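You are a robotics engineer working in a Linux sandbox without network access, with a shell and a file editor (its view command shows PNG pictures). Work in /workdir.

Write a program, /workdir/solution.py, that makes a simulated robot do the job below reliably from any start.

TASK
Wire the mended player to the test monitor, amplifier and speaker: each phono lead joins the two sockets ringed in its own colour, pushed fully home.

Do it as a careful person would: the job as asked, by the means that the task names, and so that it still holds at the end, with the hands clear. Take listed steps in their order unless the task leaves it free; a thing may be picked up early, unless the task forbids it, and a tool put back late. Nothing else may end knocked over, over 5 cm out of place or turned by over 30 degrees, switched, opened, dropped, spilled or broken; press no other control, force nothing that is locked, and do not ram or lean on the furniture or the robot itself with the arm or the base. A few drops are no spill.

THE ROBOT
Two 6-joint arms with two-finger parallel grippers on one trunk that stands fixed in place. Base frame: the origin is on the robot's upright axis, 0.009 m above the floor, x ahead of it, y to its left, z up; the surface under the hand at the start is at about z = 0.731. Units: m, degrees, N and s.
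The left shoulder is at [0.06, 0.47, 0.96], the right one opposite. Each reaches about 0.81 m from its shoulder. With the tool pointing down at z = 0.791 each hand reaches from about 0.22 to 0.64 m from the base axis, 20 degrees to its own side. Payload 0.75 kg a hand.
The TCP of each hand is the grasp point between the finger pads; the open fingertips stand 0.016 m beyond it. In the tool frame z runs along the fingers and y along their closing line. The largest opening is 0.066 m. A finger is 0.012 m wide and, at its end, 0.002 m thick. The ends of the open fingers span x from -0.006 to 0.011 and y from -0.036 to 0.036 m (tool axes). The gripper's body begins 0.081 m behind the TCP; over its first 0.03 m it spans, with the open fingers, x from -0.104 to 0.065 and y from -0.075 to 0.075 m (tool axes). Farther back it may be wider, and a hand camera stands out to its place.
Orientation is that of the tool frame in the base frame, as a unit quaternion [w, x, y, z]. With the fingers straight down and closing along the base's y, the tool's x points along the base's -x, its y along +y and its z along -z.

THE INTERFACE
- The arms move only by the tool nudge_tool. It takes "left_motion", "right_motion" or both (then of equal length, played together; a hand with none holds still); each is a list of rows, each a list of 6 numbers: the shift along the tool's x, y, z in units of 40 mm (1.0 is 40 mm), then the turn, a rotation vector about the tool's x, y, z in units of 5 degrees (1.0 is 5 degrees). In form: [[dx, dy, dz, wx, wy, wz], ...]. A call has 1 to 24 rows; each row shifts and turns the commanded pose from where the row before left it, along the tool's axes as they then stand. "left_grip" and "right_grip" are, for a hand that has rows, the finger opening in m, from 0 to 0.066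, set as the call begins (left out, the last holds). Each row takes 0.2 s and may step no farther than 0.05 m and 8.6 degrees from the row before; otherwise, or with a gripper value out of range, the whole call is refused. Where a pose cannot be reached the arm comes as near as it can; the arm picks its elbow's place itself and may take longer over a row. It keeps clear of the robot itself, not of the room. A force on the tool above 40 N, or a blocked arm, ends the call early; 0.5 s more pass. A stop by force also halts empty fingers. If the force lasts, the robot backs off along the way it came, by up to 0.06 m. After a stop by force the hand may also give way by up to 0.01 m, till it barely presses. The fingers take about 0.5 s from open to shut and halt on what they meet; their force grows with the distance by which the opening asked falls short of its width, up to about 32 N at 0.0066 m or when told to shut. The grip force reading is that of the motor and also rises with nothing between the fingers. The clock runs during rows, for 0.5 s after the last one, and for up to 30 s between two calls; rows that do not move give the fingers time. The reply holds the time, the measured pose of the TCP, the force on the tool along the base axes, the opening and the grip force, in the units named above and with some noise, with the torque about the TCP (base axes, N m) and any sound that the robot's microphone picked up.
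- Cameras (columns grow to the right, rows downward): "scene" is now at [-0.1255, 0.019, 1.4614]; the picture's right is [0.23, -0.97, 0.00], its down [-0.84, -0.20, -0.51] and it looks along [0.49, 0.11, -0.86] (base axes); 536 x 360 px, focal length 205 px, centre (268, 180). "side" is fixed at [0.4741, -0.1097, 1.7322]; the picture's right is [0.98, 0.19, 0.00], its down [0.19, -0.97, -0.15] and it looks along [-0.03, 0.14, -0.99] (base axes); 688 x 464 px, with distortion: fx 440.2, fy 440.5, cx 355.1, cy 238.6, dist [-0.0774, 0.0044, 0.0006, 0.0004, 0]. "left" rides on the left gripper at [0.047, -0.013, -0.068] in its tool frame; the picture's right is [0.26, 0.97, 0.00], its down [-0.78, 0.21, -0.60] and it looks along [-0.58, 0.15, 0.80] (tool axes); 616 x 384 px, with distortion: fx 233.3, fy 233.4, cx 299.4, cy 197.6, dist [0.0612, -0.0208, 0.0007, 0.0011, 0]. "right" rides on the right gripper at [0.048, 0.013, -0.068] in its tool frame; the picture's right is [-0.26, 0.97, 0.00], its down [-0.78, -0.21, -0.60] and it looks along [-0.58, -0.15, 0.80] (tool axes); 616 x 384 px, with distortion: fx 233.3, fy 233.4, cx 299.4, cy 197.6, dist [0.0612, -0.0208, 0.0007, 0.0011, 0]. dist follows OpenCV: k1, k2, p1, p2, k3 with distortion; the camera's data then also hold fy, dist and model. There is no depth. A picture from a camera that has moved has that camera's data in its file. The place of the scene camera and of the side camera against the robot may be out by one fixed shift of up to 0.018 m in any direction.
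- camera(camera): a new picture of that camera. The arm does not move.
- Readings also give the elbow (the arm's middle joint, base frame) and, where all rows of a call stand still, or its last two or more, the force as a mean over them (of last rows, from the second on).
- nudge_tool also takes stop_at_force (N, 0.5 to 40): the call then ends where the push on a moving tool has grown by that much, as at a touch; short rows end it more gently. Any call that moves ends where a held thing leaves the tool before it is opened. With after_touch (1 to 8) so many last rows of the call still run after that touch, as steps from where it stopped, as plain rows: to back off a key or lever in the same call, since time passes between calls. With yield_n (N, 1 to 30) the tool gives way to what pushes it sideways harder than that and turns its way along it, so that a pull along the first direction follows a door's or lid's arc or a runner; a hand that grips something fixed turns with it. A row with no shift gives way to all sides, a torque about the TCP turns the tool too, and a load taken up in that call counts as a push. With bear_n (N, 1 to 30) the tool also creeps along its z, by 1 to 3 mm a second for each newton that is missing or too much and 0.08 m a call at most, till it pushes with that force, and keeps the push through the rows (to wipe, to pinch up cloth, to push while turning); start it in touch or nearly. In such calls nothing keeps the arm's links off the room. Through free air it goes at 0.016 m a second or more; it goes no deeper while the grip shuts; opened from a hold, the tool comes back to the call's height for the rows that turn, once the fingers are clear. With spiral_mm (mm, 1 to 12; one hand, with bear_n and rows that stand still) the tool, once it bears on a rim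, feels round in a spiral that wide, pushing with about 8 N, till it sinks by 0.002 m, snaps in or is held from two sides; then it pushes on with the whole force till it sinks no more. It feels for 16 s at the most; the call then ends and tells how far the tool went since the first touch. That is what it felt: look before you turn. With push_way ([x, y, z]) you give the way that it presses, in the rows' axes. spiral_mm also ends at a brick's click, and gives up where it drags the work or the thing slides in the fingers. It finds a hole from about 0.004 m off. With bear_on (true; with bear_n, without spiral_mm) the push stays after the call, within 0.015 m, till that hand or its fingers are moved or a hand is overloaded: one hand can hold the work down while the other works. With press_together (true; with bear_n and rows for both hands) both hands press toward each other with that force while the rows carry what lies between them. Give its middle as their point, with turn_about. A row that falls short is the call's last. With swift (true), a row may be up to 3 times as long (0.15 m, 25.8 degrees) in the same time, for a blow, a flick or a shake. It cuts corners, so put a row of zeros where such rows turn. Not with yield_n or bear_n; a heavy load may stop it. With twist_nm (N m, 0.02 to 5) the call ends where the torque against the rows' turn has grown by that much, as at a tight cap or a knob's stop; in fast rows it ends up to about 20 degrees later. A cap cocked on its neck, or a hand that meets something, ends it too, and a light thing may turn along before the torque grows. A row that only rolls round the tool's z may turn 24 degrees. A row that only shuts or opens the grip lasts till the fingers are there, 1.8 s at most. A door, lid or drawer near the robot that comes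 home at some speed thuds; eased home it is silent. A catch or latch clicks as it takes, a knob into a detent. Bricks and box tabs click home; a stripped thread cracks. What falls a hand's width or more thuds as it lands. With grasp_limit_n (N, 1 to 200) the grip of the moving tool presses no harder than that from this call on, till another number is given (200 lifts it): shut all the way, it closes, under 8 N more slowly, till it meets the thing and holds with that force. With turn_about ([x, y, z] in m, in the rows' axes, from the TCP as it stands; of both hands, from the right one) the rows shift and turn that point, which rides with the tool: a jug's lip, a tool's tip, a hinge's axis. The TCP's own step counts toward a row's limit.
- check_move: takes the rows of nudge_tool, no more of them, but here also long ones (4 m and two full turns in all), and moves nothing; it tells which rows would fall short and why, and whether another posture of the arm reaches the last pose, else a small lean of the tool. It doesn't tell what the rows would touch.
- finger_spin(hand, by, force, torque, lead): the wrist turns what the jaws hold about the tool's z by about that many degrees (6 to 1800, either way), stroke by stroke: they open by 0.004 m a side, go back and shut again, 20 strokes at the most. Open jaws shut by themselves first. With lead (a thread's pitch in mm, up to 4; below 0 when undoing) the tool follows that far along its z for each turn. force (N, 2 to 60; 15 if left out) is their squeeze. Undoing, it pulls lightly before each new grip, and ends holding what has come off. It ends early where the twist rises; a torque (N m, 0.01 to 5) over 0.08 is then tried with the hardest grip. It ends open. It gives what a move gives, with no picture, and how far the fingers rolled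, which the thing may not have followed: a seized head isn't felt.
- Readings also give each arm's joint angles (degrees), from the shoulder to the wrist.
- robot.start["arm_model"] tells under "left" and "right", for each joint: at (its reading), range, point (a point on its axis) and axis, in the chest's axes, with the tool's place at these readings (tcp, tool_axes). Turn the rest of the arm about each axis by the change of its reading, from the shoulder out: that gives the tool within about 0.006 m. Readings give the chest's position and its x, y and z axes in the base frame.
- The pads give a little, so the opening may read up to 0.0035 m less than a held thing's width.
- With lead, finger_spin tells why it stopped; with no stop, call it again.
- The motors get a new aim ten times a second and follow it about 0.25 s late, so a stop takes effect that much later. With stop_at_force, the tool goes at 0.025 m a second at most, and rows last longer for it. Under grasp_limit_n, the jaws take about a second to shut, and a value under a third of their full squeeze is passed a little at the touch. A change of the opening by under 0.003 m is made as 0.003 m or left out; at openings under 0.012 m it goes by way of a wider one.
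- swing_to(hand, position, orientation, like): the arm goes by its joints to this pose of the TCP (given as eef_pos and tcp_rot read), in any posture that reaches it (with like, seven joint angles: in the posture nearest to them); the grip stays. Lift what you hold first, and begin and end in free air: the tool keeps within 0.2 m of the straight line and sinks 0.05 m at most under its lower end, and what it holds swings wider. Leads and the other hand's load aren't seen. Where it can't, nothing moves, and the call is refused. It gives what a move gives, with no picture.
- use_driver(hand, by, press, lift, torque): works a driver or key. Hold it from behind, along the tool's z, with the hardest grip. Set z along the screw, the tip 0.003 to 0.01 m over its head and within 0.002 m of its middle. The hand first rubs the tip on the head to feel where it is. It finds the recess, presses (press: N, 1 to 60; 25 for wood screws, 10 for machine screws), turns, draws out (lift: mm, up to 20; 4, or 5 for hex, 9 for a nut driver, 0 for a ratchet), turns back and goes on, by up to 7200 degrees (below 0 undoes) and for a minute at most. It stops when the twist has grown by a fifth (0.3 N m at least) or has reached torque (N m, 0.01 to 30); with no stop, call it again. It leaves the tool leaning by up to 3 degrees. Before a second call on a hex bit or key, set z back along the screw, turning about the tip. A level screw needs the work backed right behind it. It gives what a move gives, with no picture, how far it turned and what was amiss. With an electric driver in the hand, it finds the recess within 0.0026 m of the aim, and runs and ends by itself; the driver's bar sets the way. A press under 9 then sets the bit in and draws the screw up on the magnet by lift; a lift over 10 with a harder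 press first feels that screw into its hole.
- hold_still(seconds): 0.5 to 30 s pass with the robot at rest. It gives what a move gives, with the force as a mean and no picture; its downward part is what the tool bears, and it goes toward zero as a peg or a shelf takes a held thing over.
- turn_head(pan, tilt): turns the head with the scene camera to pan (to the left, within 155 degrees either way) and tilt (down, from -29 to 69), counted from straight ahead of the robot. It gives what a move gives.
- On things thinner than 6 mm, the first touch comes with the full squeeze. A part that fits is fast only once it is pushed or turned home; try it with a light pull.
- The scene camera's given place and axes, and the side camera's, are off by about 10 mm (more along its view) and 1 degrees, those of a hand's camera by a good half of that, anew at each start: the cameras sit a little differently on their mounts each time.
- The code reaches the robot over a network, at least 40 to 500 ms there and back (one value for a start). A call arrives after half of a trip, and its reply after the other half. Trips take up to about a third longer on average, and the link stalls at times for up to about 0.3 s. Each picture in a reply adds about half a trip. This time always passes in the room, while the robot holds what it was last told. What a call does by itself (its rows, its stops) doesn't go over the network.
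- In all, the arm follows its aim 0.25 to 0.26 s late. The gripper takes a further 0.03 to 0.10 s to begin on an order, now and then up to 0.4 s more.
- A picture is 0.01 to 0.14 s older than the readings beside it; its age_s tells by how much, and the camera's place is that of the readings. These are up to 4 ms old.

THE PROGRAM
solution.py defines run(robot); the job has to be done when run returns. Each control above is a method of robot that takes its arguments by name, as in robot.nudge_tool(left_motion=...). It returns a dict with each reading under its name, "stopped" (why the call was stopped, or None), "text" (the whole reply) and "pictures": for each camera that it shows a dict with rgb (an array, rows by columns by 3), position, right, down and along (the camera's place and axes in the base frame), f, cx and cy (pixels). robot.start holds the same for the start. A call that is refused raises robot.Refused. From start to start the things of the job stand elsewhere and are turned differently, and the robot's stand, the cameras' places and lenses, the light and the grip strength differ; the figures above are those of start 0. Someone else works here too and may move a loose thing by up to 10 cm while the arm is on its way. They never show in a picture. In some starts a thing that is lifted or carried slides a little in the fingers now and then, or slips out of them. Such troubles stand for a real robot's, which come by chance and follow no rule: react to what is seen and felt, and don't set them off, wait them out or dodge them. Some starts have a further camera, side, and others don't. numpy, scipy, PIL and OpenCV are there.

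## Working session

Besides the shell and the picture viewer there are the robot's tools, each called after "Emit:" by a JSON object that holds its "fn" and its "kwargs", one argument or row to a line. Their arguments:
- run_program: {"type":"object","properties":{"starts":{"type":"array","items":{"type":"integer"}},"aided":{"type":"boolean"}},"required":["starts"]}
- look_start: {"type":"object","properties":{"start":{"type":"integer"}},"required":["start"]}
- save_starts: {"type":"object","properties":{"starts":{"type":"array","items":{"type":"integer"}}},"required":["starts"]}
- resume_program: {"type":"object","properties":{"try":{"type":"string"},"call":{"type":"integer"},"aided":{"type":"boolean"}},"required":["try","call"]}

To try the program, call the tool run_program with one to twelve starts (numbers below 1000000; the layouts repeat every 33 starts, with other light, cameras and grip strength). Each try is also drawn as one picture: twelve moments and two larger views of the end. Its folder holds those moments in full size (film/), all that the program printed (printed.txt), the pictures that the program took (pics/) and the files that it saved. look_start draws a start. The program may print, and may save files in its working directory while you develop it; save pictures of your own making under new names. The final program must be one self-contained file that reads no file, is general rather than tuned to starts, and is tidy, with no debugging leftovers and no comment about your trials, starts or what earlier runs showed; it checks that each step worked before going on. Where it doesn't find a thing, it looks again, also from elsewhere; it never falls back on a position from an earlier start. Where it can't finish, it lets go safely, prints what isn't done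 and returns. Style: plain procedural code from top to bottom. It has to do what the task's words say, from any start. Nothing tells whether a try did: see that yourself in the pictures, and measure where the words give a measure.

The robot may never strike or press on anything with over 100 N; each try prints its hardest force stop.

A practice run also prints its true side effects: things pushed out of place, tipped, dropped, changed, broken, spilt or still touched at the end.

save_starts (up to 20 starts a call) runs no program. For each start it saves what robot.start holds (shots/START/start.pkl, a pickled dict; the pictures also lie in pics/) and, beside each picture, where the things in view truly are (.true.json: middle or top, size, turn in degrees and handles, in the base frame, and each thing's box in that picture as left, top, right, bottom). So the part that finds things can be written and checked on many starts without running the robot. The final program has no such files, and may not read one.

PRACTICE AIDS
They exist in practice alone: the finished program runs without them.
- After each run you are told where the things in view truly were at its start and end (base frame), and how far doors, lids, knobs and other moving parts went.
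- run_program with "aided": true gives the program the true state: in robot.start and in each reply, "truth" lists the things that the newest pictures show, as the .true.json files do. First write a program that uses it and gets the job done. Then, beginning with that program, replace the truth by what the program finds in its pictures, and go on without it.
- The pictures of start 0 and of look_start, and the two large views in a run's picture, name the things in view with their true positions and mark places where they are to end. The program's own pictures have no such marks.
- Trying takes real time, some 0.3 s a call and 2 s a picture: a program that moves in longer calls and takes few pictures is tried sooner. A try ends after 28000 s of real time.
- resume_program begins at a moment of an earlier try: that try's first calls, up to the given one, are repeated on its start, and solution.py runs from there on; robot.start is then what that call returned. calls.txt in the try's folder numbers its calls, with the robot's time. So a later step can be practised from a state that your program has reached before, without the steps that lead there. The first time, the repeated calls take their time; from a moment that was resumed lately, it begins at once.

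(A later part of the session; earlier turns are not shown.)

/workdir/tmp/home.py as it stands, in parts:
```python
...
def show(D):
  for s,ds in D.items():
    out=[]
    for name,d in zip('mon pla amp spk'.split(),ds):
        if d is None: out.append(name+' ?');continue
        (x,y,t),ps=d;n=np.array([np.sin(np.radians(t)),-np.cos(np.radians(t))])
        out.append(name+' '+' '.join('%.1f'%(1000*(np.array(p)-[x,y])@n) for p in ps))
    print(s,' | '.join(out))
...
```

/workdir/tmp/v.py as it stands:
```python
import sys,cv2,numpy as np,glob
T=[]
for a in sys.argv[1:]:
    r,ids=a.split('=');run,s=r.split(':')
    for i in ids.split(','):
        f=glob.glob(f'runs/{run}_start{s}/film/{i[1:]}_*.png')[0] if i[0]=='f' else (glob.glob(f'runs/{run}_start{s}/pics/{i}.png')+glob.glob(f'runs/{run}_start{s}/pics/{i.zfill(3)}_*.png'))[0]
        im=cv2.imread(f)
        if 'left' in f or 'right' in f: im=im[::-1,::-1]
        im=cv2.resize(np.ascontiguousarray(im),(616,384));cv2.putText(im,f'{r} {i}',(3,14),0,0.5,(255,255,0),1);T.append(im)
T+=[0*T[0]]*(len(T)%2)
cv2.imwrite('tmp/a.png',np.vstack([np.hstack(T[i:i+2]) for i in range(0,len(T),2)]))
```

View /workdir/tmp/a.png

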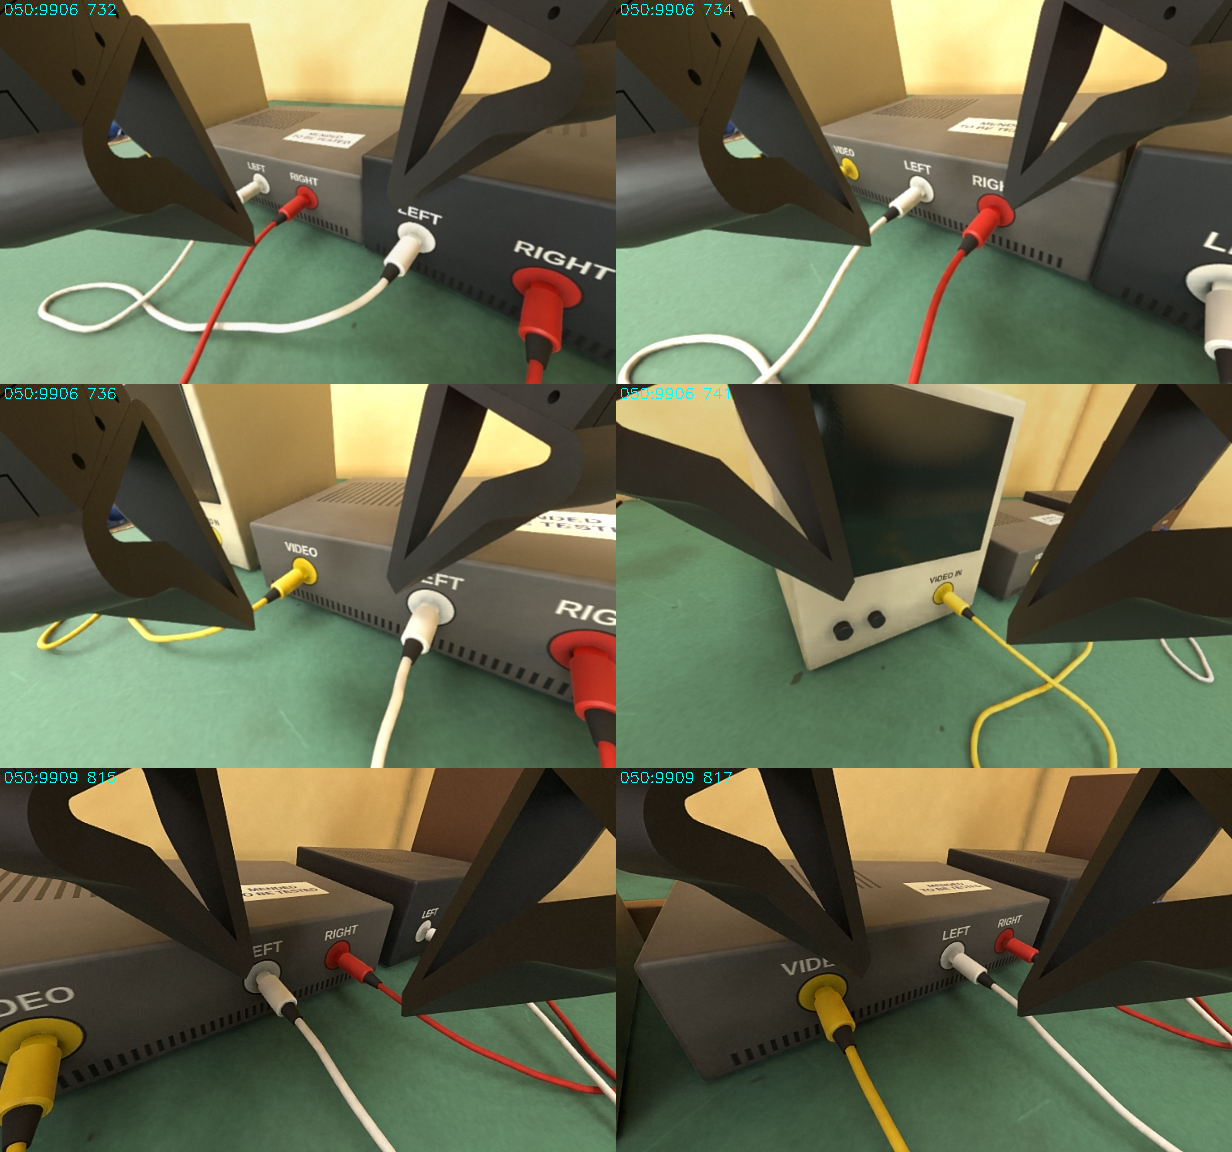

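Emit:
{"fn": "run_program", "kwargs": {
  "starts": [9902,9905,9908,9911,9914,9917,9920,9923,9926,9929,9932,9939]
}}

```text
start 9902: the program ran to its end; ended at 1541 s after 881 calls; force stops 0; side effects: none; picture: runs/051_start9902/film.png
truly, at the start (base frame, m): yellow phono lead middle [0.286, 0.278, 0.744]; yellow phono plug middle [0.301, 0.14, 0.747], turned 14.0 degrees; yellow phono plug middle [0.344, 0.151, 0.747], turned 11.0 degrees; white phono lead middle [0.462, 0.261, 0.744]; white phono plug middle [0.407, 0.133, 0.747], turned 166.0 degrees; white phono plug middle [0.45, 0.122, 0.747], turned 166.0 degrees; red phono lead middle [0.345, -0.108, 0.744]; red phono plug middle [0.321, 0.031, 0.747], turned -22.0 degrees; red phono plug middle [0.362, 0.015, 0.747], turned 161.0 degrees; blue phono lead middle [0.321, -0.293, 0.744]; blue phono plug middle [0.253, -0.172, 0.747], turned -159.0 degrees; blue phono plug middle [0.294, -0.156, 0.747], turned -159.0 degrees; test amplifier middle [0.575, -0.188, 0.785], turned -92.0 degrees; mended player middle [0.584, 0.067, 0.776], turned -92.0 degrees; test monitor middle [0.588, 0.297, 0.838], turned -92.0 degrees
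truly, at the end (base frame, m): yellow phono lead middle [0.352, 0.218, 0.756]; yellow phono plug middle [0.484, 0.145, 0.777], turned -87.0 degrees; yellow phono plug middle [0.486, 0.266, 0.777], turned 61.0 degrees; white phono lead middle [0.366, -0.003, 0.768]; white phono plug middle [0.472, -0.114, 0.777], turned -91.0 degrees; white phono plug middle [0.48, 0.056, 0.777], turned -93.0 degrees; red phono lead middle [0.391, -0.124, 0.761]; red phono plug middle [0.47, -0.173, 0.777], turned 89.0 degrees; red phono plug middle [0.478, -0.005, 0.777], turned -100.0 degrees; blue phono lead middle [0.345, -0.319, 0.755]; blue phono plug middle [0.467, -0.254, 0.777], turned -98.0 degrees; blue phono plug middle [0.464, -0.363, 0.777], turned 93.0 degrees; test speaker middle [0.567, -0.377, 0.843], turned -92.0 degrees; test monitor middle [0.588, 0.297, 0.838], turned -92.0 degrees; test amplifier middle [0.575, -0.188, 0.785], turned -92.0 degrees; blue cloth middle [0.542, 0.688, 0.762], its own corners [[0.67, 0.635, 0.742], [0.627, 0.712, 0.742], [0.48, 0.754, 0.742], [0.408, 0.613, 0.763]], 28% lying open

start 9905: the program ran to its end; ended at 1717 s after 954 calls; force stops 0; side effects: none; picture: runs/051_start9905/film.png
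truly, at the start (base frame, m): yellow phono lead middle [0.296, 0.171, 0.739]; yellow phono plug middle [0.305, 0.032, 0.743], turned 12.0 degrees; yellow phono plug middle [0.348, 0.041, 0.743], turned 9.0 degrees; white phono lead middle [0.404, 0.095, 0.739]; white phono plug middle [0.461, -0.032, 0.743], turned -146.0 degrees; white phono plug middle [0.497, -0.008, 0.743], turned 29.0 degrees; red phono lead middle [0.517, -0.32, 0.739]; red phono plug middle [0.484, -0.185, 0.743], turned 3.0 degrees; red phono plug middle [0.528, -0.181, 0.743], turned -171.0 degrees; blue phono lead middle [0.221, -0.15, 0.72]; blue phono plug middle [0.258, -0.019, 0.743], turned 152.0 degrees; blue phono plug middle [0.297, -0.04, 0.743], turned 150.0 degrees; test monitor middle [0.611, 0.321, 0.833], turned -84.0 degrees; mended player middle [0.64, 0.093, 0.771], turned -84.0 degrees; test amplifier middle [0.669, -0.16, 0.78], turned -84.0 degrees; test speaker middle [0.679, -0.357, 0.838], turned -83.0 degrees
truly, at the end (base frame, m): yellow phono lead middle [0.404, 0.228, 0.753]; yellow phono plug middle [0.514, 0.275, 0.773], turned 104.0 degrees; yellow phono plug middle [0.53, 0.157, 0.773], turned 67.0 degrees; white phono lead middle [0.418, -0.027, 0.752]; white phono plug middle [0.557, -0.103, 0.772], turned -53.0 degrees; white phono plug middle [0.54, 0.067, 0.773], turned -79.0 degrees; red phono lead middle [0.426, -0.088, 0.754]; red phono plug middle [0.546, 0.007, 0.773], turned -86.0 degrees; red phono plug middle [0.564, -0.163, 0.773], turned -90.0 degrees; blue phono lead middle [0.446, -0.319, 0.763]; blue phono plug middle [0.558, -0.351, 0.773], turned 92.0 degrees; blue phono plug middle [0.574, -0.243, 0.773], turned 93.0 degrees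; test monitor middle [0.611, 0.321, 0.833], turned -84.0 degrees; test speaker middle [0.663, -0.355, 0.838], turned -87.0 degrees; blue cloth middle [0.508, 0.701, 0.758], its own corners [[0.642, 0.668, 0.737], [0.589, 0.737, 0.737], [0.437, 0.757, 0.737], [0.387, 0.607, 0.759]], 28% lying open

start 9908: the program ran to its end; ended at 1460 s after 912 calls; force stops 0; side effects: none; picture: runs/051_start9908/film.png
truly, at the start (base frame, m): yellow phono lead middle [0.438, 0.152, 0.736]; yellow phono plug middle [0.34, 0.053, 0.739], turned -37.0 degrees; yellow phono plug middle [0.376, 0.028, 0.739], turned -44.0 degrees; white phono lead middle [0.512, 0.156, 0.737]; white phono plug middle [0.447, 0.048, 0.739], turned 161.0 degrees; white phono plug middle [0.488, 0.033, 0.739], turned -20.0 degrees; red phono lead middle [0.386, -0.149, 0.736]; red phono plug middle [0.432, -0.018, 0.739], turned 152.0 degrees; red phono plug middle [0.471, -0.039, 0.739], turned -29.0 degrees; blue phono lead middle [0.373, -0.281, 0.736]; blue phono plug middle [0.338, -0.144, 0.739], turned -133.0 degrees; blue phono plug middle [0.393, -0.143, 0.739], turned 11.0 degrees; test monitor middle [0.635, 0.317, 0.83], turned -87.0 degrees; mended player middle [0.659, 0.08, 0.768], turned -91.0 degrees; test amplifier middle [0.655, -0.175, 0.777], turned -91.0 degrees
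truly, at the end (base frame, m): yellow phono lead middle [0.48, 0.201, 0.748]; yellow phono plug middle [0.54, 0.273, 0.769], turned -80.0 degrees; yellow phono plug middle [0.557, 0.156, 0.769], turned 91.0 degrees; white phono lead middle [0.512, 0.061, 0.762]; white phono plug middle [0.555, 0.067, 0.77], turned 93.0 degrees; white phono plug middle [0.551, -0.104, 0.769], turned 87.0 degrees; red phono lead middle [0.439, -0.125, 0.75]; red phono plug middle [0.554, 0.006, 0.769], turned -91.0 degrees; red phono plug middle [0.551, -0.165, 0.769], turned 95.0 degrees; blue phono lead middle [0.437, -0.266, 0.746]; blue phono plug middle [0.547, -0.354, 0.769], turned -97.0 degrees; blue phono plug middle [0.55, -0.245, 0.769], turned -99.0 degrees; test speaker middle [0.65, -0.37, 0.835], turned -93.0 degrees; test monitor middle [0.638, 0.316, 0.83], turned -86.0 degrees

start 9911: the program ran to its end; ended at 2919 s after 1336 calls; force stops 1, the hardest at 40 N; side effects: none; picture: runs/051_start9911/film.png
truly, at the start (base frame, m): yellow phono lead middle [0.45, 0.023, 0.746]; yellow phono plug middle [0.385, -0.1, 0.749], turned -20.0 degrees; yellow phono plug middle [0.427, -0.114, 0.749], turned -20.0 degrees; white phono lead middle [0.366, 0.199, 0.746]; white phono plug middle [0.354, 0.06, 0.749], turned -175.0 degrees; white phono plug middle [0.398, 0.063, 0.749], turned 0.0 degrees; red phono lead middle [0.35, -0.346, 0.746]; red phono plug middle [0.375, -0.209, 0.749], turned -22.0 degrees; red phono plug middle [0.416, -0.224, 0.749], turned 167.0 degrees; blue phono lead middle [0.39, -0.268, 0.75]; blue phono plug middle [0.291, -0.173, 0.749], turned -143.0 degrees; blue phono plug middle [0.327, -0.147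, 0.749], turned -145.0 degrees; test amplifier middle [0.57, -0.256, 0.787], turned -85.0 degrees; test monitor middle [0.526, 0.227, 0.84], turned -85.0 degrees; test speaker middle [0.583, -0.445, 0.845], turned -85.0 degrees; mended player middle [0.549, -0.002, 0.778], turned -85.0 degrees
truly, at the end (base frame, m): yellow phono lead middle [0.364, 0.074, 0.767]; yellow phono plug middle [0.43, 0.182, 0.779], turned -85.0 degrees; yellow phono plug middle [0.436, 0.073, 0.779], turned 92.0 degrees; white phono lead middle [0.367, -0.06, 0.772]; white phono plug middle [0.46, -0.194, 0.779], turned -84.0 degrees; white phono plug middle [0.437, -0.016, 0.779], turned 82.0 degrees; red phono lead middle [0.324, -0.182, 0.757]; red phono plug middle [0.438, -0.077, 0.779], turned 109.0 degrees; red phono plug middle [0.464, -0.254, 0.779], turned 101.0 degrees; blue phono lead middle [0.41, -0.41, 0.764]; blue phono plug middle [0.48, -0.443, 0.78], turned 80.0 degrees; blue phono plug middle [0.471, -0.334, 0.779], turned 97.0 degrees; test speaker middle [0.584, -0.445, 0.845], turned -86.0 degrees; test monitor middle [0.528, 0.226, 0.84], turned -85.0 degrees; blue cloth middle [0.435, 0.61, 0.764], its own corners [[0.568, 0.572, 0.744], [0.517, 0.644, 0.744], [0.366, 0.668, 0.744], [0.311, 0.519, 0.765]], 28% lying open; test amplifier middle [0.57, -0.256, 0.787], turned -85.0 degrees

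start 9914: the program ran to its end; ended at 2037 s after 1036 calls; force stops 0; side effects: none; picture: runs/051_start9914/film.png
truly, at the start (base frame, m): yellow phono lead middle [0.381, 0.159, 0.745]; yellow phono plug middle [0.284, 0.059, 0.749], turned -36.0 degrees; yellow phono plug middle [0.32, 0.034, 0.749], turned -39.0 degrees; white phono lead middle [0.463, 0.116, 0.746]; white phono plug middle [0.41, -0.013, 0.749], turned 167.0 degrees; white phono plug middle [0.452, -0.023, 0.749], turned 167.0 degrees; red phono lead middle [0.409, -0.268, 0.746]; red phono plug middle [0.363, -0.141, 0.749], turned -168.0 degrees; red phono plug middle [0.406, -0.132, 0.749], turned -158.0 degrees; blue phono lead middle [0.345, -0.369, 0.745]; blue phono plug middle [0.332, -0.23, 0.749], turned 177.0 degrees; blue phono plug middle [0.376, -0.233, 0.749], turned 177.0 degrees; test monitor middle [0.585, 0.263, 0.839], turned -95.0 degrees; mended player middle [0.589, 0.03, 0.777], turned -95.0 degrees; test amplifier middle [0.566, -0.224, 0.786], turned -95.0 degrees; test speaker middle [0.534, -0.413, 0.844], turned -94.0 degrees
truly, at the end (base frame, m): yellow phono lead middle [0.409, 0.221, 0.771]; yellow phono plug middle [0.472, 0.256, 0.779], turned 81.0 degrees; yellow phono plug middle [0.493, 0.115, 0.779], turned 82.0 degrees; white phono lead middle [0.379, -0.059, 0.759]; white phono plug middle [0.468, -0.145, 0.779], turned 85.0 degrees; white phono plug middle [0.485, 0.025, 0.779], turned 83.0 degrees; red phono lead middle [0.366, -0.133, 0.761]; red phono plug middle [0.463, -0.204, 0.779], turned -97.0 degrees; red phono plug middle [0.48, -0.035, 0.779], turned 80.0 degrees; blue phono lead middle [0.323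, -0.337, 0.758]; blue phono plug middle [0.455, -0.284, 0.779], turned 76.0 degrees; blue phono plug middle [0.438, -0.393, 0.779], turned -99.0 degrees; test speaker middle [0.539, -0.414, 0.844], turned -96.0 degrees; test monitor middle [0.578, 0.271, 0.839], turned -101.0 degrees; test amplifier middle [0.566, -0.224, 0.786], turned -95.0 degrees; blue cloth middle [0.582, 0.653, 0.764], its own corners [[0.707, 0.592, 0.743], [0.669, 0.672, 0.743], [0.524, 0.721, 0.743], [0.444, 0.585, 0.765]], 28% lying open

start 9917: the program ran to its end; ended at 1436 s after 776 calls; force stops 0; side effects: none; picture: runs/051_start9917/film.png
truly, at the start (base frame, m): yellow phono lead middle [0.33, 0.285, 0.743]; yellow phono plug middle [0.369, 0.151, 0.746], turned 89.0 degrees; yellow phono plug middle [0.409, 0.17, 0.745], turned 11.0 degrees; white phono lead middle [0.39, 0.134, 0.742]; white phono plug middle [0.437, 0.003, 0.745], turned -149.0 degrees; white phono plug middle [0.475, 0.024, 0.745], turned 23.0 degrees; red phono lead middle [0.514, -0.342, 0.742]; red phono plug middle [0.495, -0.221, 0.745], turned 22.0 degrees; red phono plug middle [0.535, -0.203, 0.745], turned -154.0 degrees; blue phono lead middle [0.287, -0.191, 0.742]; blue phono plug middle [0.331, -0.059, 0.745], turned 153.0 degrees; blue phono plug middle [0.37, -0.079, 0.745], turned 153.0 degrees; mended player middle [0.643, 0.066, 0.774], turned -86.0 degrees; test monitor middle [0.625, 0.295, 0.836], turned -86.0 degrees; test amplifier middle [0.66, -0.188, 0.783], turned -86.0 degrees
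truly, at the end (base frame, m): yellow phono lead middle [0.432, 0.238, 0.755]; yellow phono plug middle [0.526, 0.253, 0.775], turned 86.0 degrees; yellow phono plug middle [0.534, 0.136, 0.775], turned 68.0 degrees; white phono lead middle [0.428, -0.043, 0.754]; white phono plug middle [0.541, 0.045, 0.775], turned -78.0 degrees; white phono plug middle [0.551, -0.125, 0.775], turned 87.0 degrees; red phono lead middle [0.422, -0.091, 0.756]; red phono plug middle [0.545, -0.015, 0.775], turned -90.0 degrees; red phono plug middle [0.554, -0.185, 0.775], turned -91.0 degrees; blue phono lead middle [0.431, -0.339, 0.755]; blue phono plug middle [0.56, -0.265, 0.775], turned -89.0 degrees; blue phono plug middle [0.567, -0.374, 0.775], turned 114.0 degrees; test monitor middle [0.625, 0.295, 0.836], turned -86.0 degrees; test speaker middle [0.671, -0.378, 0.841], turned -87.0 degrees; blue cloth middle [0.539, 0.68, 0.76], its own corners [[0.672, 0.64, 0.74], [0.622, 0.712, 0.74], [0.472, 0.739, 0.74], [0.414, 0.591, 0.761]], 28% lying open

start 9920: the program ran to its end; ended at 1417 s after 876 calls; force stops 0; side effects: none; picture: runs/051_start9920/film.png
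truly, at the start (base frame, m): yellow phono lead middle [0.375, 0.118, 0.744]; yellow phono plug middle [0.436, 0.025, 0.748], turned 3.0 degrees; yellow phono plug middle [0.48, 0.028, 0.748], turned 3.0 degrees; white phono lead middle [0.403, 0.265, 0.744]; white phono plug middle [0.38, 0.128, 0.748], turned -180.0 degrees; white phono plug middle [0.424, 0.128, 0.748], turned -4.0 degrees; red phono lead middle [0.44, -0.182, 0.745]; red phono plug middle [0.406, -0.046, 0.748], turned 11.0 degrees; red phono plug middle [0.449, -0.045, 0.748], turned -3.0 degrees; blue phono lead middle [0.388, -0.244, 0.744]; blue phono plug middle [0.306, -0.131, 0.748], turned -152.0 degrees; blue phono plug middle [0.345, -0.112, 0.748], turned 12.0 degrees; mended player middle [0.593, 0.117, 0.776], turned -85.0 degrees; test amplifier middle [0.614, -0.137, 0.785], turned -85.0 degrees; test monitor middle [0.562, 0.361, 0.838], turned -81.0 degrees; test speaker middle [0.628, -0.327, 0.843], turned -85.0 degrees
truly, at the end (base frame, m): yellow phono lead middle [0.392, 0.18, 0.763]; yellow phono plug middle [0.467, 0.31, 0.777], turned -75.0 degrees; yellow phono plug middle [0.484, 0.183, 0.777], turned -83.0 degrees; white phono lead middle [0.373, 0.023, 0.758]; white phono plug middle [0.505, -0.075, 0.777], turned 94.0 degrees; white phono plug middle [0.492, 0.094, 0.777], turned -83.0 degrees; red phono lead middle [0.375, -0.062, 0.756]; red phono plug middle [0.496, 0.034, 0.777], turned -91.0 degrees; red phono plug middle [0.51, -0.135, 0.777], turned 100.0 degrees; blue phono lead middle [0.428, -0.303, 0.767]; blue phono plug middle [0.524, -0.323, 0.777], turned 93.0 degrees; blue phono plug middle [0.516, -0.215, 0.777], turned 99.0 degrees;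 test monitor middle [0.562, 0.361, 0.838], turned -81.0 degrees; test speaker middle [0.628, -0.326, 0.843], turned -86.0 degrees; blue cloth middle [0.479, 0.729, 0.762], its own corners [[0.612, 0.691, 0.742], [0.561, 0.763, 0.742], [0.41, 0.787, 0.742], [0.355, 0.638, 0.763]], 28% lying open

start 9923: the program ran to its end; ended at 1555 s after 922 calls; force stops 0; side effects: none; picture: runs/051_start9923/film.png
truly, at the start (base frame, m): yellow phono lead middle [0.396, 0.147, 0.743]; yellow phono plug middle [0.401, 0.022, 0.745], turned -12.0 degrees; yellow phono plug middle [0.444, 0.014, 0.745], turned -12.0 degrees; white phono lead middle [0.381, 0.28, 0.742]; white phono plug middle [0.422, 0.146, 0.745], turned -152.0 degrees; white phono plug middle [0.461, 0.165, 0.745], turned 22.0 degrees; red phono lead middle [0.477, -0.213, 0.742]; red phono plug middle [0.477, -0.074, 0.745], turned -12.0 degrees; red phono plug middle [0.52, -0.081, 0.745], turned 172.0 degrees; blue phono lead middle [0.456, -0.307, 0.743]; blue phono plug middle [0.438, -0.169, 0.745], turned 179.0 degrees; blue phono plug middle [0.483, -0.17, 0.745], turned -2.0 degrees; test monitor middle [0.581, 0.373, 0.836], turned -68.0 degrees; mended player middle [0.632, 0.123, 0.774], turned -84.0 degrees
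truly, at the end (base frame, m): yellow phono lead middle [0.399, 0.193, 0.75]; yellow phono plug middle [0.522, 0.189, 0.775], turned -81.0 degrees; yellow phono plug middle [0.5, 0.302, 0.775], turned 108.0 degrees; white phono lead middle [0.463, 0.048, 0.766]; white phono plug middle [0.546, -0.069, 0.775], turned -88.0 degrees; white phono plug middle [0.531, 0.098, 0.776], turned -79.0 degrees; red phono lead middle [0.427, -0.06, 0.754]; red phono plug middle [0.552, -0.129, 0.775], turned 105.0 degrees; red phono plug middle [0.537, 0.039, 0.775], turned -87.0 degrees; blue phono lead middle [0.469, -0.32, 0.755]; blue phono plug middle [0.57, -0.318, 0.775], turned 93.0 degrees; blue phono plug middle [0.559, -0.21, 0.775], turned -91.0 degrees; test monitor middle [0.581, 0.373, 0.836], turned -68.0 degrees; test speaker middle [0.674, -0.319, 0.841], turned -85.0 degrees

start 9926: the program ran to its end; ended at 1327 s after 837 calls; force stops 0; side effects: none; picture: runs/051_start9926/film.png
truly, at the start (base frame, m): yellow phono lead middle [0.287, 0.361, 0.74]; yellow phono plug middle [0.307, 0.223, 0.744], turned 16.0 degrees; yellow phono plug middle [0.349, 0.236, 0.744], turned 13.0 degrees; white phono lead middle [0.438, 0.159, 0.74]; white phono plug middle [0.427, 0.02, 0.744], turned -174.0 degrees; white phono plug middle [0.471, 0.023, 0.744], turned 1.0 degrees; red phono lead middle [0.383, -0.16, 0.74]; red phono plug middle [0.313, -0.04, 0.744], turned 19.0 degrees; red phono plug middle [0.354, -0.024, 0.744], turned -155.0 degrees; blue phono lead middle [0.502, -0.343, 0.74]; blue phono plug middle [0.443, -0.217, 0.744], turned -163.0 degrees; blue phono plug middle [0.486, -0.204, 0.744], turned 16.0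 degrees; test monitor middle [0.55, 0.355, 0.834], turned -71.0 degrees; test amplifier middle [0.617, -0.151, 0.781], turned -86.0 degrees; mended player middle [0.601, 0.103, 0.772], turned -86.0 degrees; test speaker middle [0.628, -0.341, 0.839], turned -86.0 degrees
truly, at the end (base frame, m): yellow phono lead middle [0.347, 0.211, 0.752]; yellow phono plug middle [0.493, 0.172, 0.773], turned 89.0 degrees; yellow phono plug middle [0.466, 0.289, 0.773], turned -47.0 degrees; white phono lead middle [0.386, -0.004, 0.756]; white phono plug middle [0.498, 0.082, 0.773], turned 87.0 degrees; white phono plug middle [0.51, -0.088, 0.773], turned 92.0 degrees; red phono lead middle [0.44, -0.116, 0.755]; red phono plug middle [0.514, -0.148, 0.774], turned 88.0 degrees; red phono plug middle [0.502, 0.022, 0.773], turned -90.0 degrees; blue phono lead middle [0.479, -0.343, 0.757]; blue phono plug middle [0.523, -0.334, 0.773], turned -90.0 degrees; blue phono plug middle [0.519, -0.228, 0.773], turned 94.0 degrees; test monitor middle [0.55, 0.356, 0.834], turned -71.0 degrees; test speaker middle [0.627, -0.34, 0.839], turned -87.0 degrees; blue cloth middle [0.496, 0.717, 0.758], its own corners [[0.629, 0.677, 0.738], [0.579, 0.749, 0.738], [0.428, 0.776, 0.738], [0.371, 0.628, 0.759]], 28% lying open

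start 9929: the program ran to its end; ended at 1461 s after 928 calls; force stops 0; side effects: none; picture: runs/051_start9929/film.png
truly, at the start (base frame, m): yellow phono lead middle [0.345, 0.205, 0.748]; yellow phono plug middle [0.294, 0.076, 0.752], turned -13.0 degrees; yellow phono plug middle [0.337, 0.066, 0.752], turned -16.0 degrees; white phono lead middle [0.466, 0.297, 0.748]; white phono plug middle [0.452, 0.17, 0.752], turned 164.0 degrees; white phono plug middle [0.494, 0.157, 0.752], turned -19.0 degrees; red phono lead middle [0.482, -0.219, 0.748]; red phono plug middle [0.425, -0.093, 0.752], turned 15.0 degrees; red phono plug middle [0.467, -0.081, 0.752], turned 15.0 degrees; blue phono lead middle [0.313, -0.178, 0.748]; blue phono plug middle [0.256, -0.051, 0.752], turned -164.0 degrees; blue phono plug middle [0.298, -0.04, 0.752], turned -164.0 degrees; mended player middle [0.625, 0.078, 0.78], turned -92.0 degrees; test monitor middle [0.628, 0.308, 0.842], turned -92.0 degrees; test amplifier middle [0.617, -0.177, 0.789], turned -92.0 degrees; test speaker middle [0.595, -0.374, 0.847], turned -97.0 degrees
truly, at the end (base frame, m): yellow phono lead middle [0.403, 0.235, 0.759]; yellow phono plug middle [0.525, 0.162, 0.782], turned -89.0 degrees; yellow phono plug middle [0.526, 0.276, 0.782], turned 88.0 degrees; white phono lead middle [0.483, 0.028, 0.761]; white phono plug middle [0.522, 0.072, 0.782], turned 88.0 degrees; white phono plug middle [0.514, -0.101, 0.782], turned -90.0 degrees; red phono lead middle [0.463, -0.112, 0.77]; red phono plug middle [0.52, 0.012, 0.781], turned 89.0 degrees; red phono plug middle [0.511, -0.161, 0.782], turned -92.0 degrees; blue phono lead middle [0.404, -0.245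, 0.76]; blue phono plug middle [0.5, -0.335, 0.782], turned -107.0 degrees; blue phono plug middle [0.505, -0.24, 0.781], turned 91.0 degrees; test speaker middle [0.599, -0.366, 0.847], turned -102.0 degrees; test monitor middle [0.629, 0.308, 0.842], turned -92.0 degrees; test amplifier middle [0.615, -0.176, 0.789], turned -93.0 degrees

start 9932: the program ran to its end; ended at 1174 s after 761 calls; force stops 0; side effects: none; picture: runs/051_start9932/film.png
truly, at the start (base frame, m): yellow phono lead middle [0.361, 0.216, 0.745]; yellow phono plug middle [0.342, 0.084, 0.747], turned -170.0 degrees; yellow phono plug middle [0.38, 0.075, 0.747], turned 174.0 degrees; white phono lead middle [0.394, 0.233, 0.745]; white phono plug middle [0.438, 0.094, 0.747], turned 24.0 degrees; white phono plug middle [0.47, 0.126, 0.747], turned -165.0 degrees; red phono lead middle [0.451, -0.23, 0.743]; red phono plug middle [0.416, -0.096, 0.747], turned 4.0 degrees; red phono plug middle [0.459, -0.091, 0.747], turned -170.0 degrees; blue phono lead middle [0.354, -0.34, 0.743]; blue phono plug middle [0.355, -0.2, 0.747], turned 171.0 degrees; blue phono plug middle [0.398, -0.208, 0.747], turned 171.0 degrees; test amplifier middle [0.632, -0.164, 0.784], turned -90.0 degrees; test speaker middle [0.619, -0.359, 0.842], turned -91.0 degrees; test monitor middle [0.626, 0.321, 0.837], turned -90.0 degrees; mended player middle [0.631, 0.091, 0.775], turned -90.0 degrees
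truly, at the end (base frame, m): yellow phono lead middle [0.412, 0.26, 0.757]; yellow phono plug middle [0.525, 0.284, 0.777], turned -94.0 degrees; yellow phono plug middle [0.526, 0.173, 0.776], turned -80.0 degrees; white phono lead middle [0.414, -0.001, 0.758]; white phono plug middle [0.528, 0.083, 0.776], turned 87.0 degrees; white phono plug middle [0.528, -0.094, 0.777], turned 90.0 degrees; red phono lead middle [0.399, -0.072, 0.755]; red phono plug middle [0.528, 0.022, 0.776], turned -92.0 degrees; red phono plug middle [0.528, -0.154, 0.776], turned 154.0 degrees; blue phono lead middle [0.422, -0.335, 0.757]; blue phono plug middle [0.519, -0.342, 0.777], turned 77.0 degrees; blue phono plug middle [0.529, -0.235, 0.776], turned -161.0 degrees; test speaker middle [0.622, -0.358, 0.842], turned -93.0 degrees; test monitor middle [0.626, 0.321, 0.837], turned -89.0 degrees

start 9939: the program ran to its end; ended at 1322 s after 816 calls; force stops 0; side effects: none; picture: runs/051_start9939/film.png
truly, at the start (base frame, m): yellow phono lead middle [0.3, 0.209, 0.739]; yellow phono plug middle [0.288, 0.07, 0.742], turned 3.0 degrees; yellow phono plug middle [0.332, 0.073, 0.742], turned 0.0 degrees; white phono lead middle [0.464, -0.006, 0.739]; white phono plug middle [0.371, -0.11, 0.742], turned 150.0 degrees; white phono plug middle [0.409, -0.133, 0.742], turned 148.0 degrees; red phono lead middle [0.357, -0.373, 0.739]; red phono plug middle [0.359, -0.234, 0.742], turned -12.0 degrees; red phono plug middle [0.402, -0.241, 0.742], turned 174.0 degrees; blue phono lead middle [0.214, -0.222, 0.739]; blue phono plug middle [0.21, -0.083, 0.742], turned 173.0 degrees; blue phono plug middle [0.254, -0.088, 0.742], turned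 173.0 degrees; test monitor middle [0.591, 0.209, 0.833], turned -91.0 degrees; test amplifier middle [0.573, -0.289, 0.78], turned -95.0 degrees; mended player middle [0.594, -0.034, 0.771], turned -95.0 degrees; test speaker middle [0.556, -0.478, 0.838], turned -95.0 degrees
truly, at the end (base frame, m): yellow phono lead middle [0.405, 0.169, 0.754]; yellow phono plug middle [0.489, 0.176, 0.773], turned 102.0 degrees; yellow phono plug middle [0.496, 0.05, 0.772], turned 73.0 degrees; white phono lead middle [0.39, -0.08, 0.75]; white phono plug middle [0.49, -0.041, 0.772], turned 86.0 degrees; white phono plug middle [0.476, -0.21, 0.772], turned 83.0 degrees; red phono lead middle [0.349, -0.184, 0.751]; red phono plug middle [0.485, -0.101, 0.772], turned 90.0 degrees; red phono plug middle [0.471, -0.27, 0.772], turned 90.0 degrees; blue phono lead middle [0.33, -0.395, 0.751]; blue phono plug middle [0.465, -0.35, 0.772], turned -138.0 degrees; blue phono plug middle [0.454, -0.459, 0.772], turned -103.0 degrees; test speaker middle [0.557, -0.478, 0.838], turned -95.0 degrees; test amplifier middle [0.575, -0.289, 0.78], turned -95.0 degrees; test monitor middle [0.591, 0.209, 0.833], turned -91.0 degrees; blue cloth middle [0.58, 0.588, 0.757], its own corners [[0.705, 0.529, 0.737], [0.666, 0.608, 0.737], [0.521, 0.656, 0.737], [0.443, 0.518, 0.758]], 28% lying open
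```

```bash
cd /workdir; for d in runs/051_start*; do echo "== $d: $(cat $d/printed.txt | tail -5 | cut -c1-200)"; done; cat > tmp/home2.py <<'E'
from home import show
show({
9902:[((.588,.297,-92),[(.486,.266)]),((.584,.067,-92),[(.484,.145),(.48,.056),(.478,-.005)]),((.575,-.188,-92),[(.472,-.114),(.47,-.173),(.467,-.254)]),((.567,-.377,-92),[(.464,-.363)])],
9905:[((.611,.321,-84),[(.514,.275)]),((.64,.093,-84),[(.53,.157),(.54,.067),(.546,.007)]),((.669,-.16,-84),[(.557,-.103),(.564,-.163),(.574,-.243)]),((.663,-.355,-87),[(.558,-.351)])],
9908:[((.638,.316,-86),[(.54,.273)]),((.659,.08,-91),[(.557,.156),(.555,.067),(.554,.006)]),((.655,-.175,-91),[(.551,-.104),(.551,-.165),(.55,-.245)]),((.65,-.37,-93),[(.547,-.354)])],
9911:[((.528,.226,-85),[(.43,.182)]),((.549,-.002,-85),[(.436,.073),(.437,-.016),(.438,-.077)]),((.57,-.256,-85),[(.46,-.194),(.464,-.254),(.471,-.334)]),((.584,-.445,-86),[(.48,-.443)])],
9914:[((.578,.271,-101),[(.472,.256)]),((.589,.03,-95),[(.493,.115),(.485,.025),(.48,-.035)]),((.566,-.224,-95),[(.468,-.145),(.463,-.204),(.455,-.284)]),((.539,-.414,-96),[(.438,-.393)])],
9917:[((.625,.295,-86),[(.526,.253)]),((.643,.066,-86),[(.534,.136),(.541,.045),(.545,-.015)]),((.66,-.188,-86),[(.551,-.125),(.554,-.185),(.56,-.265)]),((.671,-.378,-87),[(.567,-.374)])],
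9920:[((.562,.361,-81),[(.467,.31)]),((.593,.117,-85),[(.484,.183),(.492,.094),(.496,.034)]),((.614,-.137,-85),[(.505,-.075),(.51,-.135),(.516,-.215)]),((.628,-.326,-86),[(.524,-.323)])],
9923:[((.581,.373,-68),[(.5,.302)]),((.632,.123,-84),[(.522,.189),(.531,.098),(.537,.039)]),None,((.674,-.319,-85),[(.57,-.318)])],
9926:[((.55,.356,-71),[(.466,.289)]),((.601,.103,-86),[(.493,.172),(.498,.082),(.502,.022)]),((.617,-.151,-86),[(.51,-.088),(.514,-.148),(.519,-.228)]),((.627,-.34,-87),[(.523,-.334)])],
9929:[((.629,.308,-92),[(.526,.276)]),((.625,.078,-92),[(.525,.162),(.522,.072),(.52,.012)]),((.615,-.176,-93),[(.514,-.101),(.511,-.161),(.505,-.24)]),((.599,-.366,-102),[(.5,-.335)])],
9932:[((.626,.321,-89),[(.525,.284)]),((.631,.091,-90),[(.526,.173),(.528,.083),(.528,.022)]),((.632,-.164,-90),[(.528,-.094),(.528,-.154),(.529,-.235)]),((.622,-.358,-93),[(.519,-.342)])],
9939:[((.591,.209,-91),[(.489,.176)]),((.594,-.034,-95),[(.496,.05),(.49,-.041),(.485,-.101)]),((.575,-.289,-95),[(.476,-.21),(.471,-.27),(.465,-.35)]),((.557,-.478,-95),[(.454,-.459)])],
})
E
cd tmp && python3 home2.py; cd ..; ls runs/051_start9911/pics | grep png | sort -n | tail -9 | tr '\n' ' '; grep -n -i "stop" runs/051_start9911/calls.txt | cut -c1-220 | head -5
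```

```text
== runs/051_start9902: 
== runs/051_start9905: 
== runs/051_start9908: 
== runs/051_start9911: 
== runs/051_start9914: 
== runs/051_start9917: 
== runs/051_start9920: 
== runs/051_start9923: 
== runs/051_start9926: 
== runs/051_start9929: 
== runs/051_start9932: 
== runs/051_start9939: 
9902 mon 100.9 | pla 102.7 103.6 103.4 | amp 105.5 105.5 105.6 | spk 103.4
9905 mon 101.3 | pla 102.7 102.2 102.5 | amp 105.4 104.7 103.2 | spk 104.6
9908 mon 100.8 | pla 103.3 103.8 103.7 | amp 105.2 104.2 103.8 | spk 103.7
9911 mon 101.5 | pla 106.0 112.8 117.1 | amp 104.2 105.4 105.4 | spk 103.6
9914 mon 101.2 | pla 103.0 103.2 102.9 | amp 104.5 104.4 105.3 | spk 102.6
9917 mon 101.7 | pla 103.9 103.2 103.4 | amp 104.3 105.5 105.1 | spk 103.6
9920 mon 101.8 | pla 102.8 102.6 103.9 | amp 103.2 103.4 104.4 | spk 103.5
9923 mon 101.7 | pla 102.5 103.1 103.3 | amp ? | spk 103.5
9926 mon 101.2 | pla 102.9 104.2 104.4 | amp 102.3 102.5 103.1 | spk 103.5
9929 mon 101.8 | pla 102.9 102.7 102.6 | amp 104.8 104.6 106.5 | spk 103.3
9932 mon 101.6 | pla 105.0 103.0 103.0 | amp 104.0 104.0 103.0 | spk 103.7
9939 mon 101.4 | pla 104.9 103.0 102.7 | amp 105.5 105.3 104.3 | spk 104.3
1386_left.png 1390_left.png 1392_left.png 1395_right.png 1397_right.png 1399_right.png 1401_right.png 1403_right.png 1405_right.png 
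```

View /workdir/runs/051_start9911/film.png

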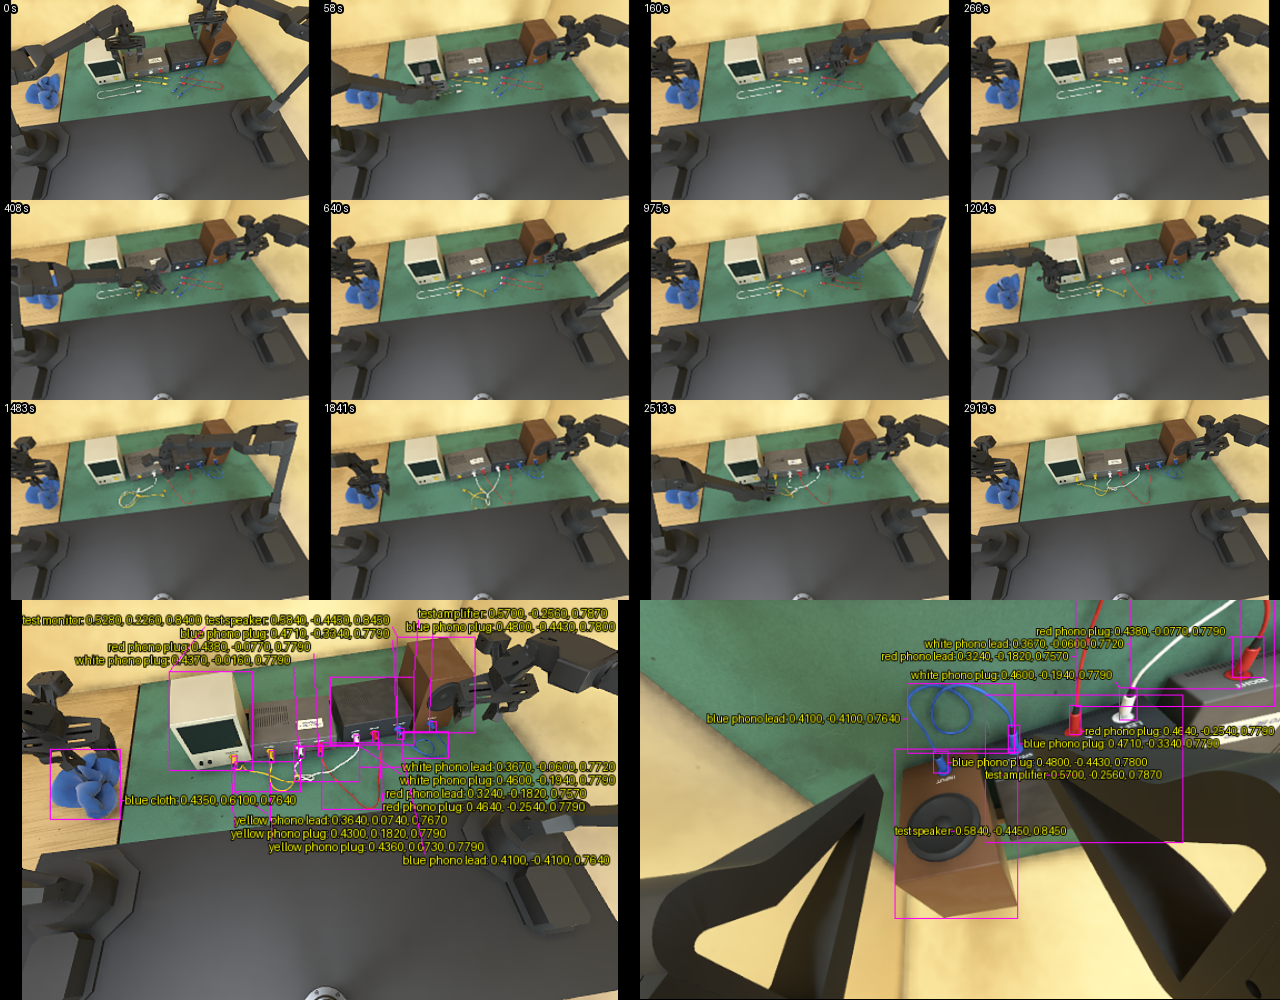

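```bash
cd /workdir && for r in 051_start9923 050_start9930; do ls runs/$r/pics | grep png | sort -n | tail -9 | tr '\n' ' '; echo; done
a=$(ls runs/051_start9923/pics | grep png | sort -n | tail -8 | grep right | sed -n 3p | cut -d_ -f1); b=$(ls runs/050_start9930/pics | grep png | sort -n | tail -8 | grep right | sed -n 3p | cut -d_ -f1); python3 tmp/v.py 051:9911=1392,1395 051:9923=$a 050:9930=$b; head -3 runs/051_start9911/calls.txt | cut -c1-200; grep -n -i -E "force|N\b" runs/051_start9911/calls.txt | cut -c1-200 | head -5
```

```text
959_left.png 963_left.png 965_left.png 967_left.png 969_left.png 973_right.png 975_right.png 977_right.png 979_right.png 
853_right.png 857_right.png 859_right.png 861_right.png 863_right.png 865_right.png 871_left.png 873_left.png 875_left.png 
1 4.4 s nudge_tool
2 4.8 s camera
3 10.4 s nudge_tool
```

View /workdir/tmp/a.png

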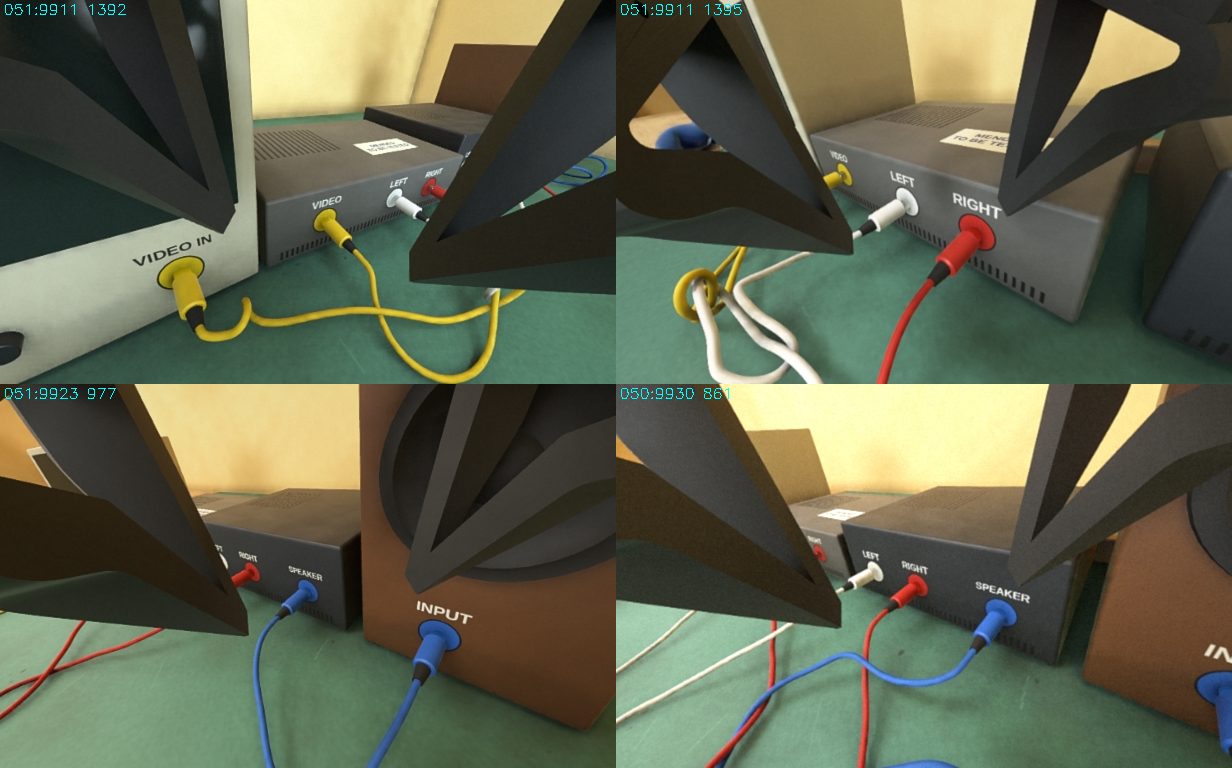

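Emit:
{"fn": "run_program", "kwargs": {
  "starts": [3009,6625,9901,9904,9907,9910,9913,9916,9919,9922,9928,9931]
}}

```text
start 3009: the simulator could not run this start; take another

start 6625: the simulator could not run this start; take another

start 9901: the simulator could not run this start; take another

start 9904: the simulator could not run this start; take another

start 9907: the simulator could not run this start; take another

start 9910: the simulator could not run this start; take another

start 9913: the simulator could not run this start; take another

start 9916: the simulator could not run this start; take another

start 9919: the simulator could not run this start; take another

start 9922: the simulator could not run this start; take another

start 9928: the simulator could not run this start; take another

start 9931: the simulator could not run this start; take another
```

```bash
cd /workdir; df -h /workdir /tmp | cat; du -sh runs shots tmp 2>/dev/null; ls -d runs/052* 2>/dev/null; cmp solution.py solution_050.py && echo unchanged; ps -eo pid,etime,pcpu,cmd --sort=-pcpu | head -5 | cut -c1-150; free -g | head -2
```

```text
Filesystem      Size  Used Avail Use% Mounted on
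/dev/vda        252G   16G   66G  20% /
/dev/vda        252G   16G   66G  20% /
14G	runs
1.1G	shots
27M	tmp
runs/052_start3009
runs/052_start6625
runs/052_start9901
runs/052_start9904
runs/052_start9907
runs/052_start9910
runs/052_start9913
runs/052_start9916
runs/052_start9919
runs/052_start9922
runs/052_start9928
runs/052_start9931
unchanged
  PID     ELAPSED %CPU CMD
    1    21:34:17  0.6 /process_api --firecracker-init --addr 0.0.0.0:2024 --max-ws-buffer-size 32768 --block-local-connections --log-vsock-port 5002 
 7378    16:47:54  0.4 [kdamond.0]
22172    01:29:27  0.0 [kworker/1:0-events_power_efficient]
               total        used        free      shared  buff/cache   available
Mem:               3           0           3           0           0           3
```

```bash
cd /workdir && for d in runs/052*; do echo "$d: $(ls $d | tr '\n' ' ') pics=$(ls $d/pics 2>/dev/null | wc -l)"; done
```

```text
runs/052_start3009: pics printed.txt solution.py  pics=116
runs/052_start6625: pics printed.txt solution.py  pics=310
runs/052_start9901: pics printed.txt solution.py  pics=222
runs/052_start9904: pics printed.txt solution.py  pics=304
runs/052_start9907: pics printed.txt solution.py  pics=246
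runs/052_start9910: pics printed.txt solution.py  pics=234
runs/052_start9913: pics printed.txt solution.py  pics=318
runs/052_start9916: pics printed.txt solution.py  pics=234
runs/052_start9919: pics printed.txt solution.py  pics=246
runs/052_start9922: pics printed.txt solution.py  pics=222
runs/052_start9928: pics printed.txt solution.py  pics=292
runs/052_start9931: pics printed.txt solution.py  pics=262
```

```bash
cd /workdir && cat runs/052*/printed.txt | head
```

```text
(no output)
```

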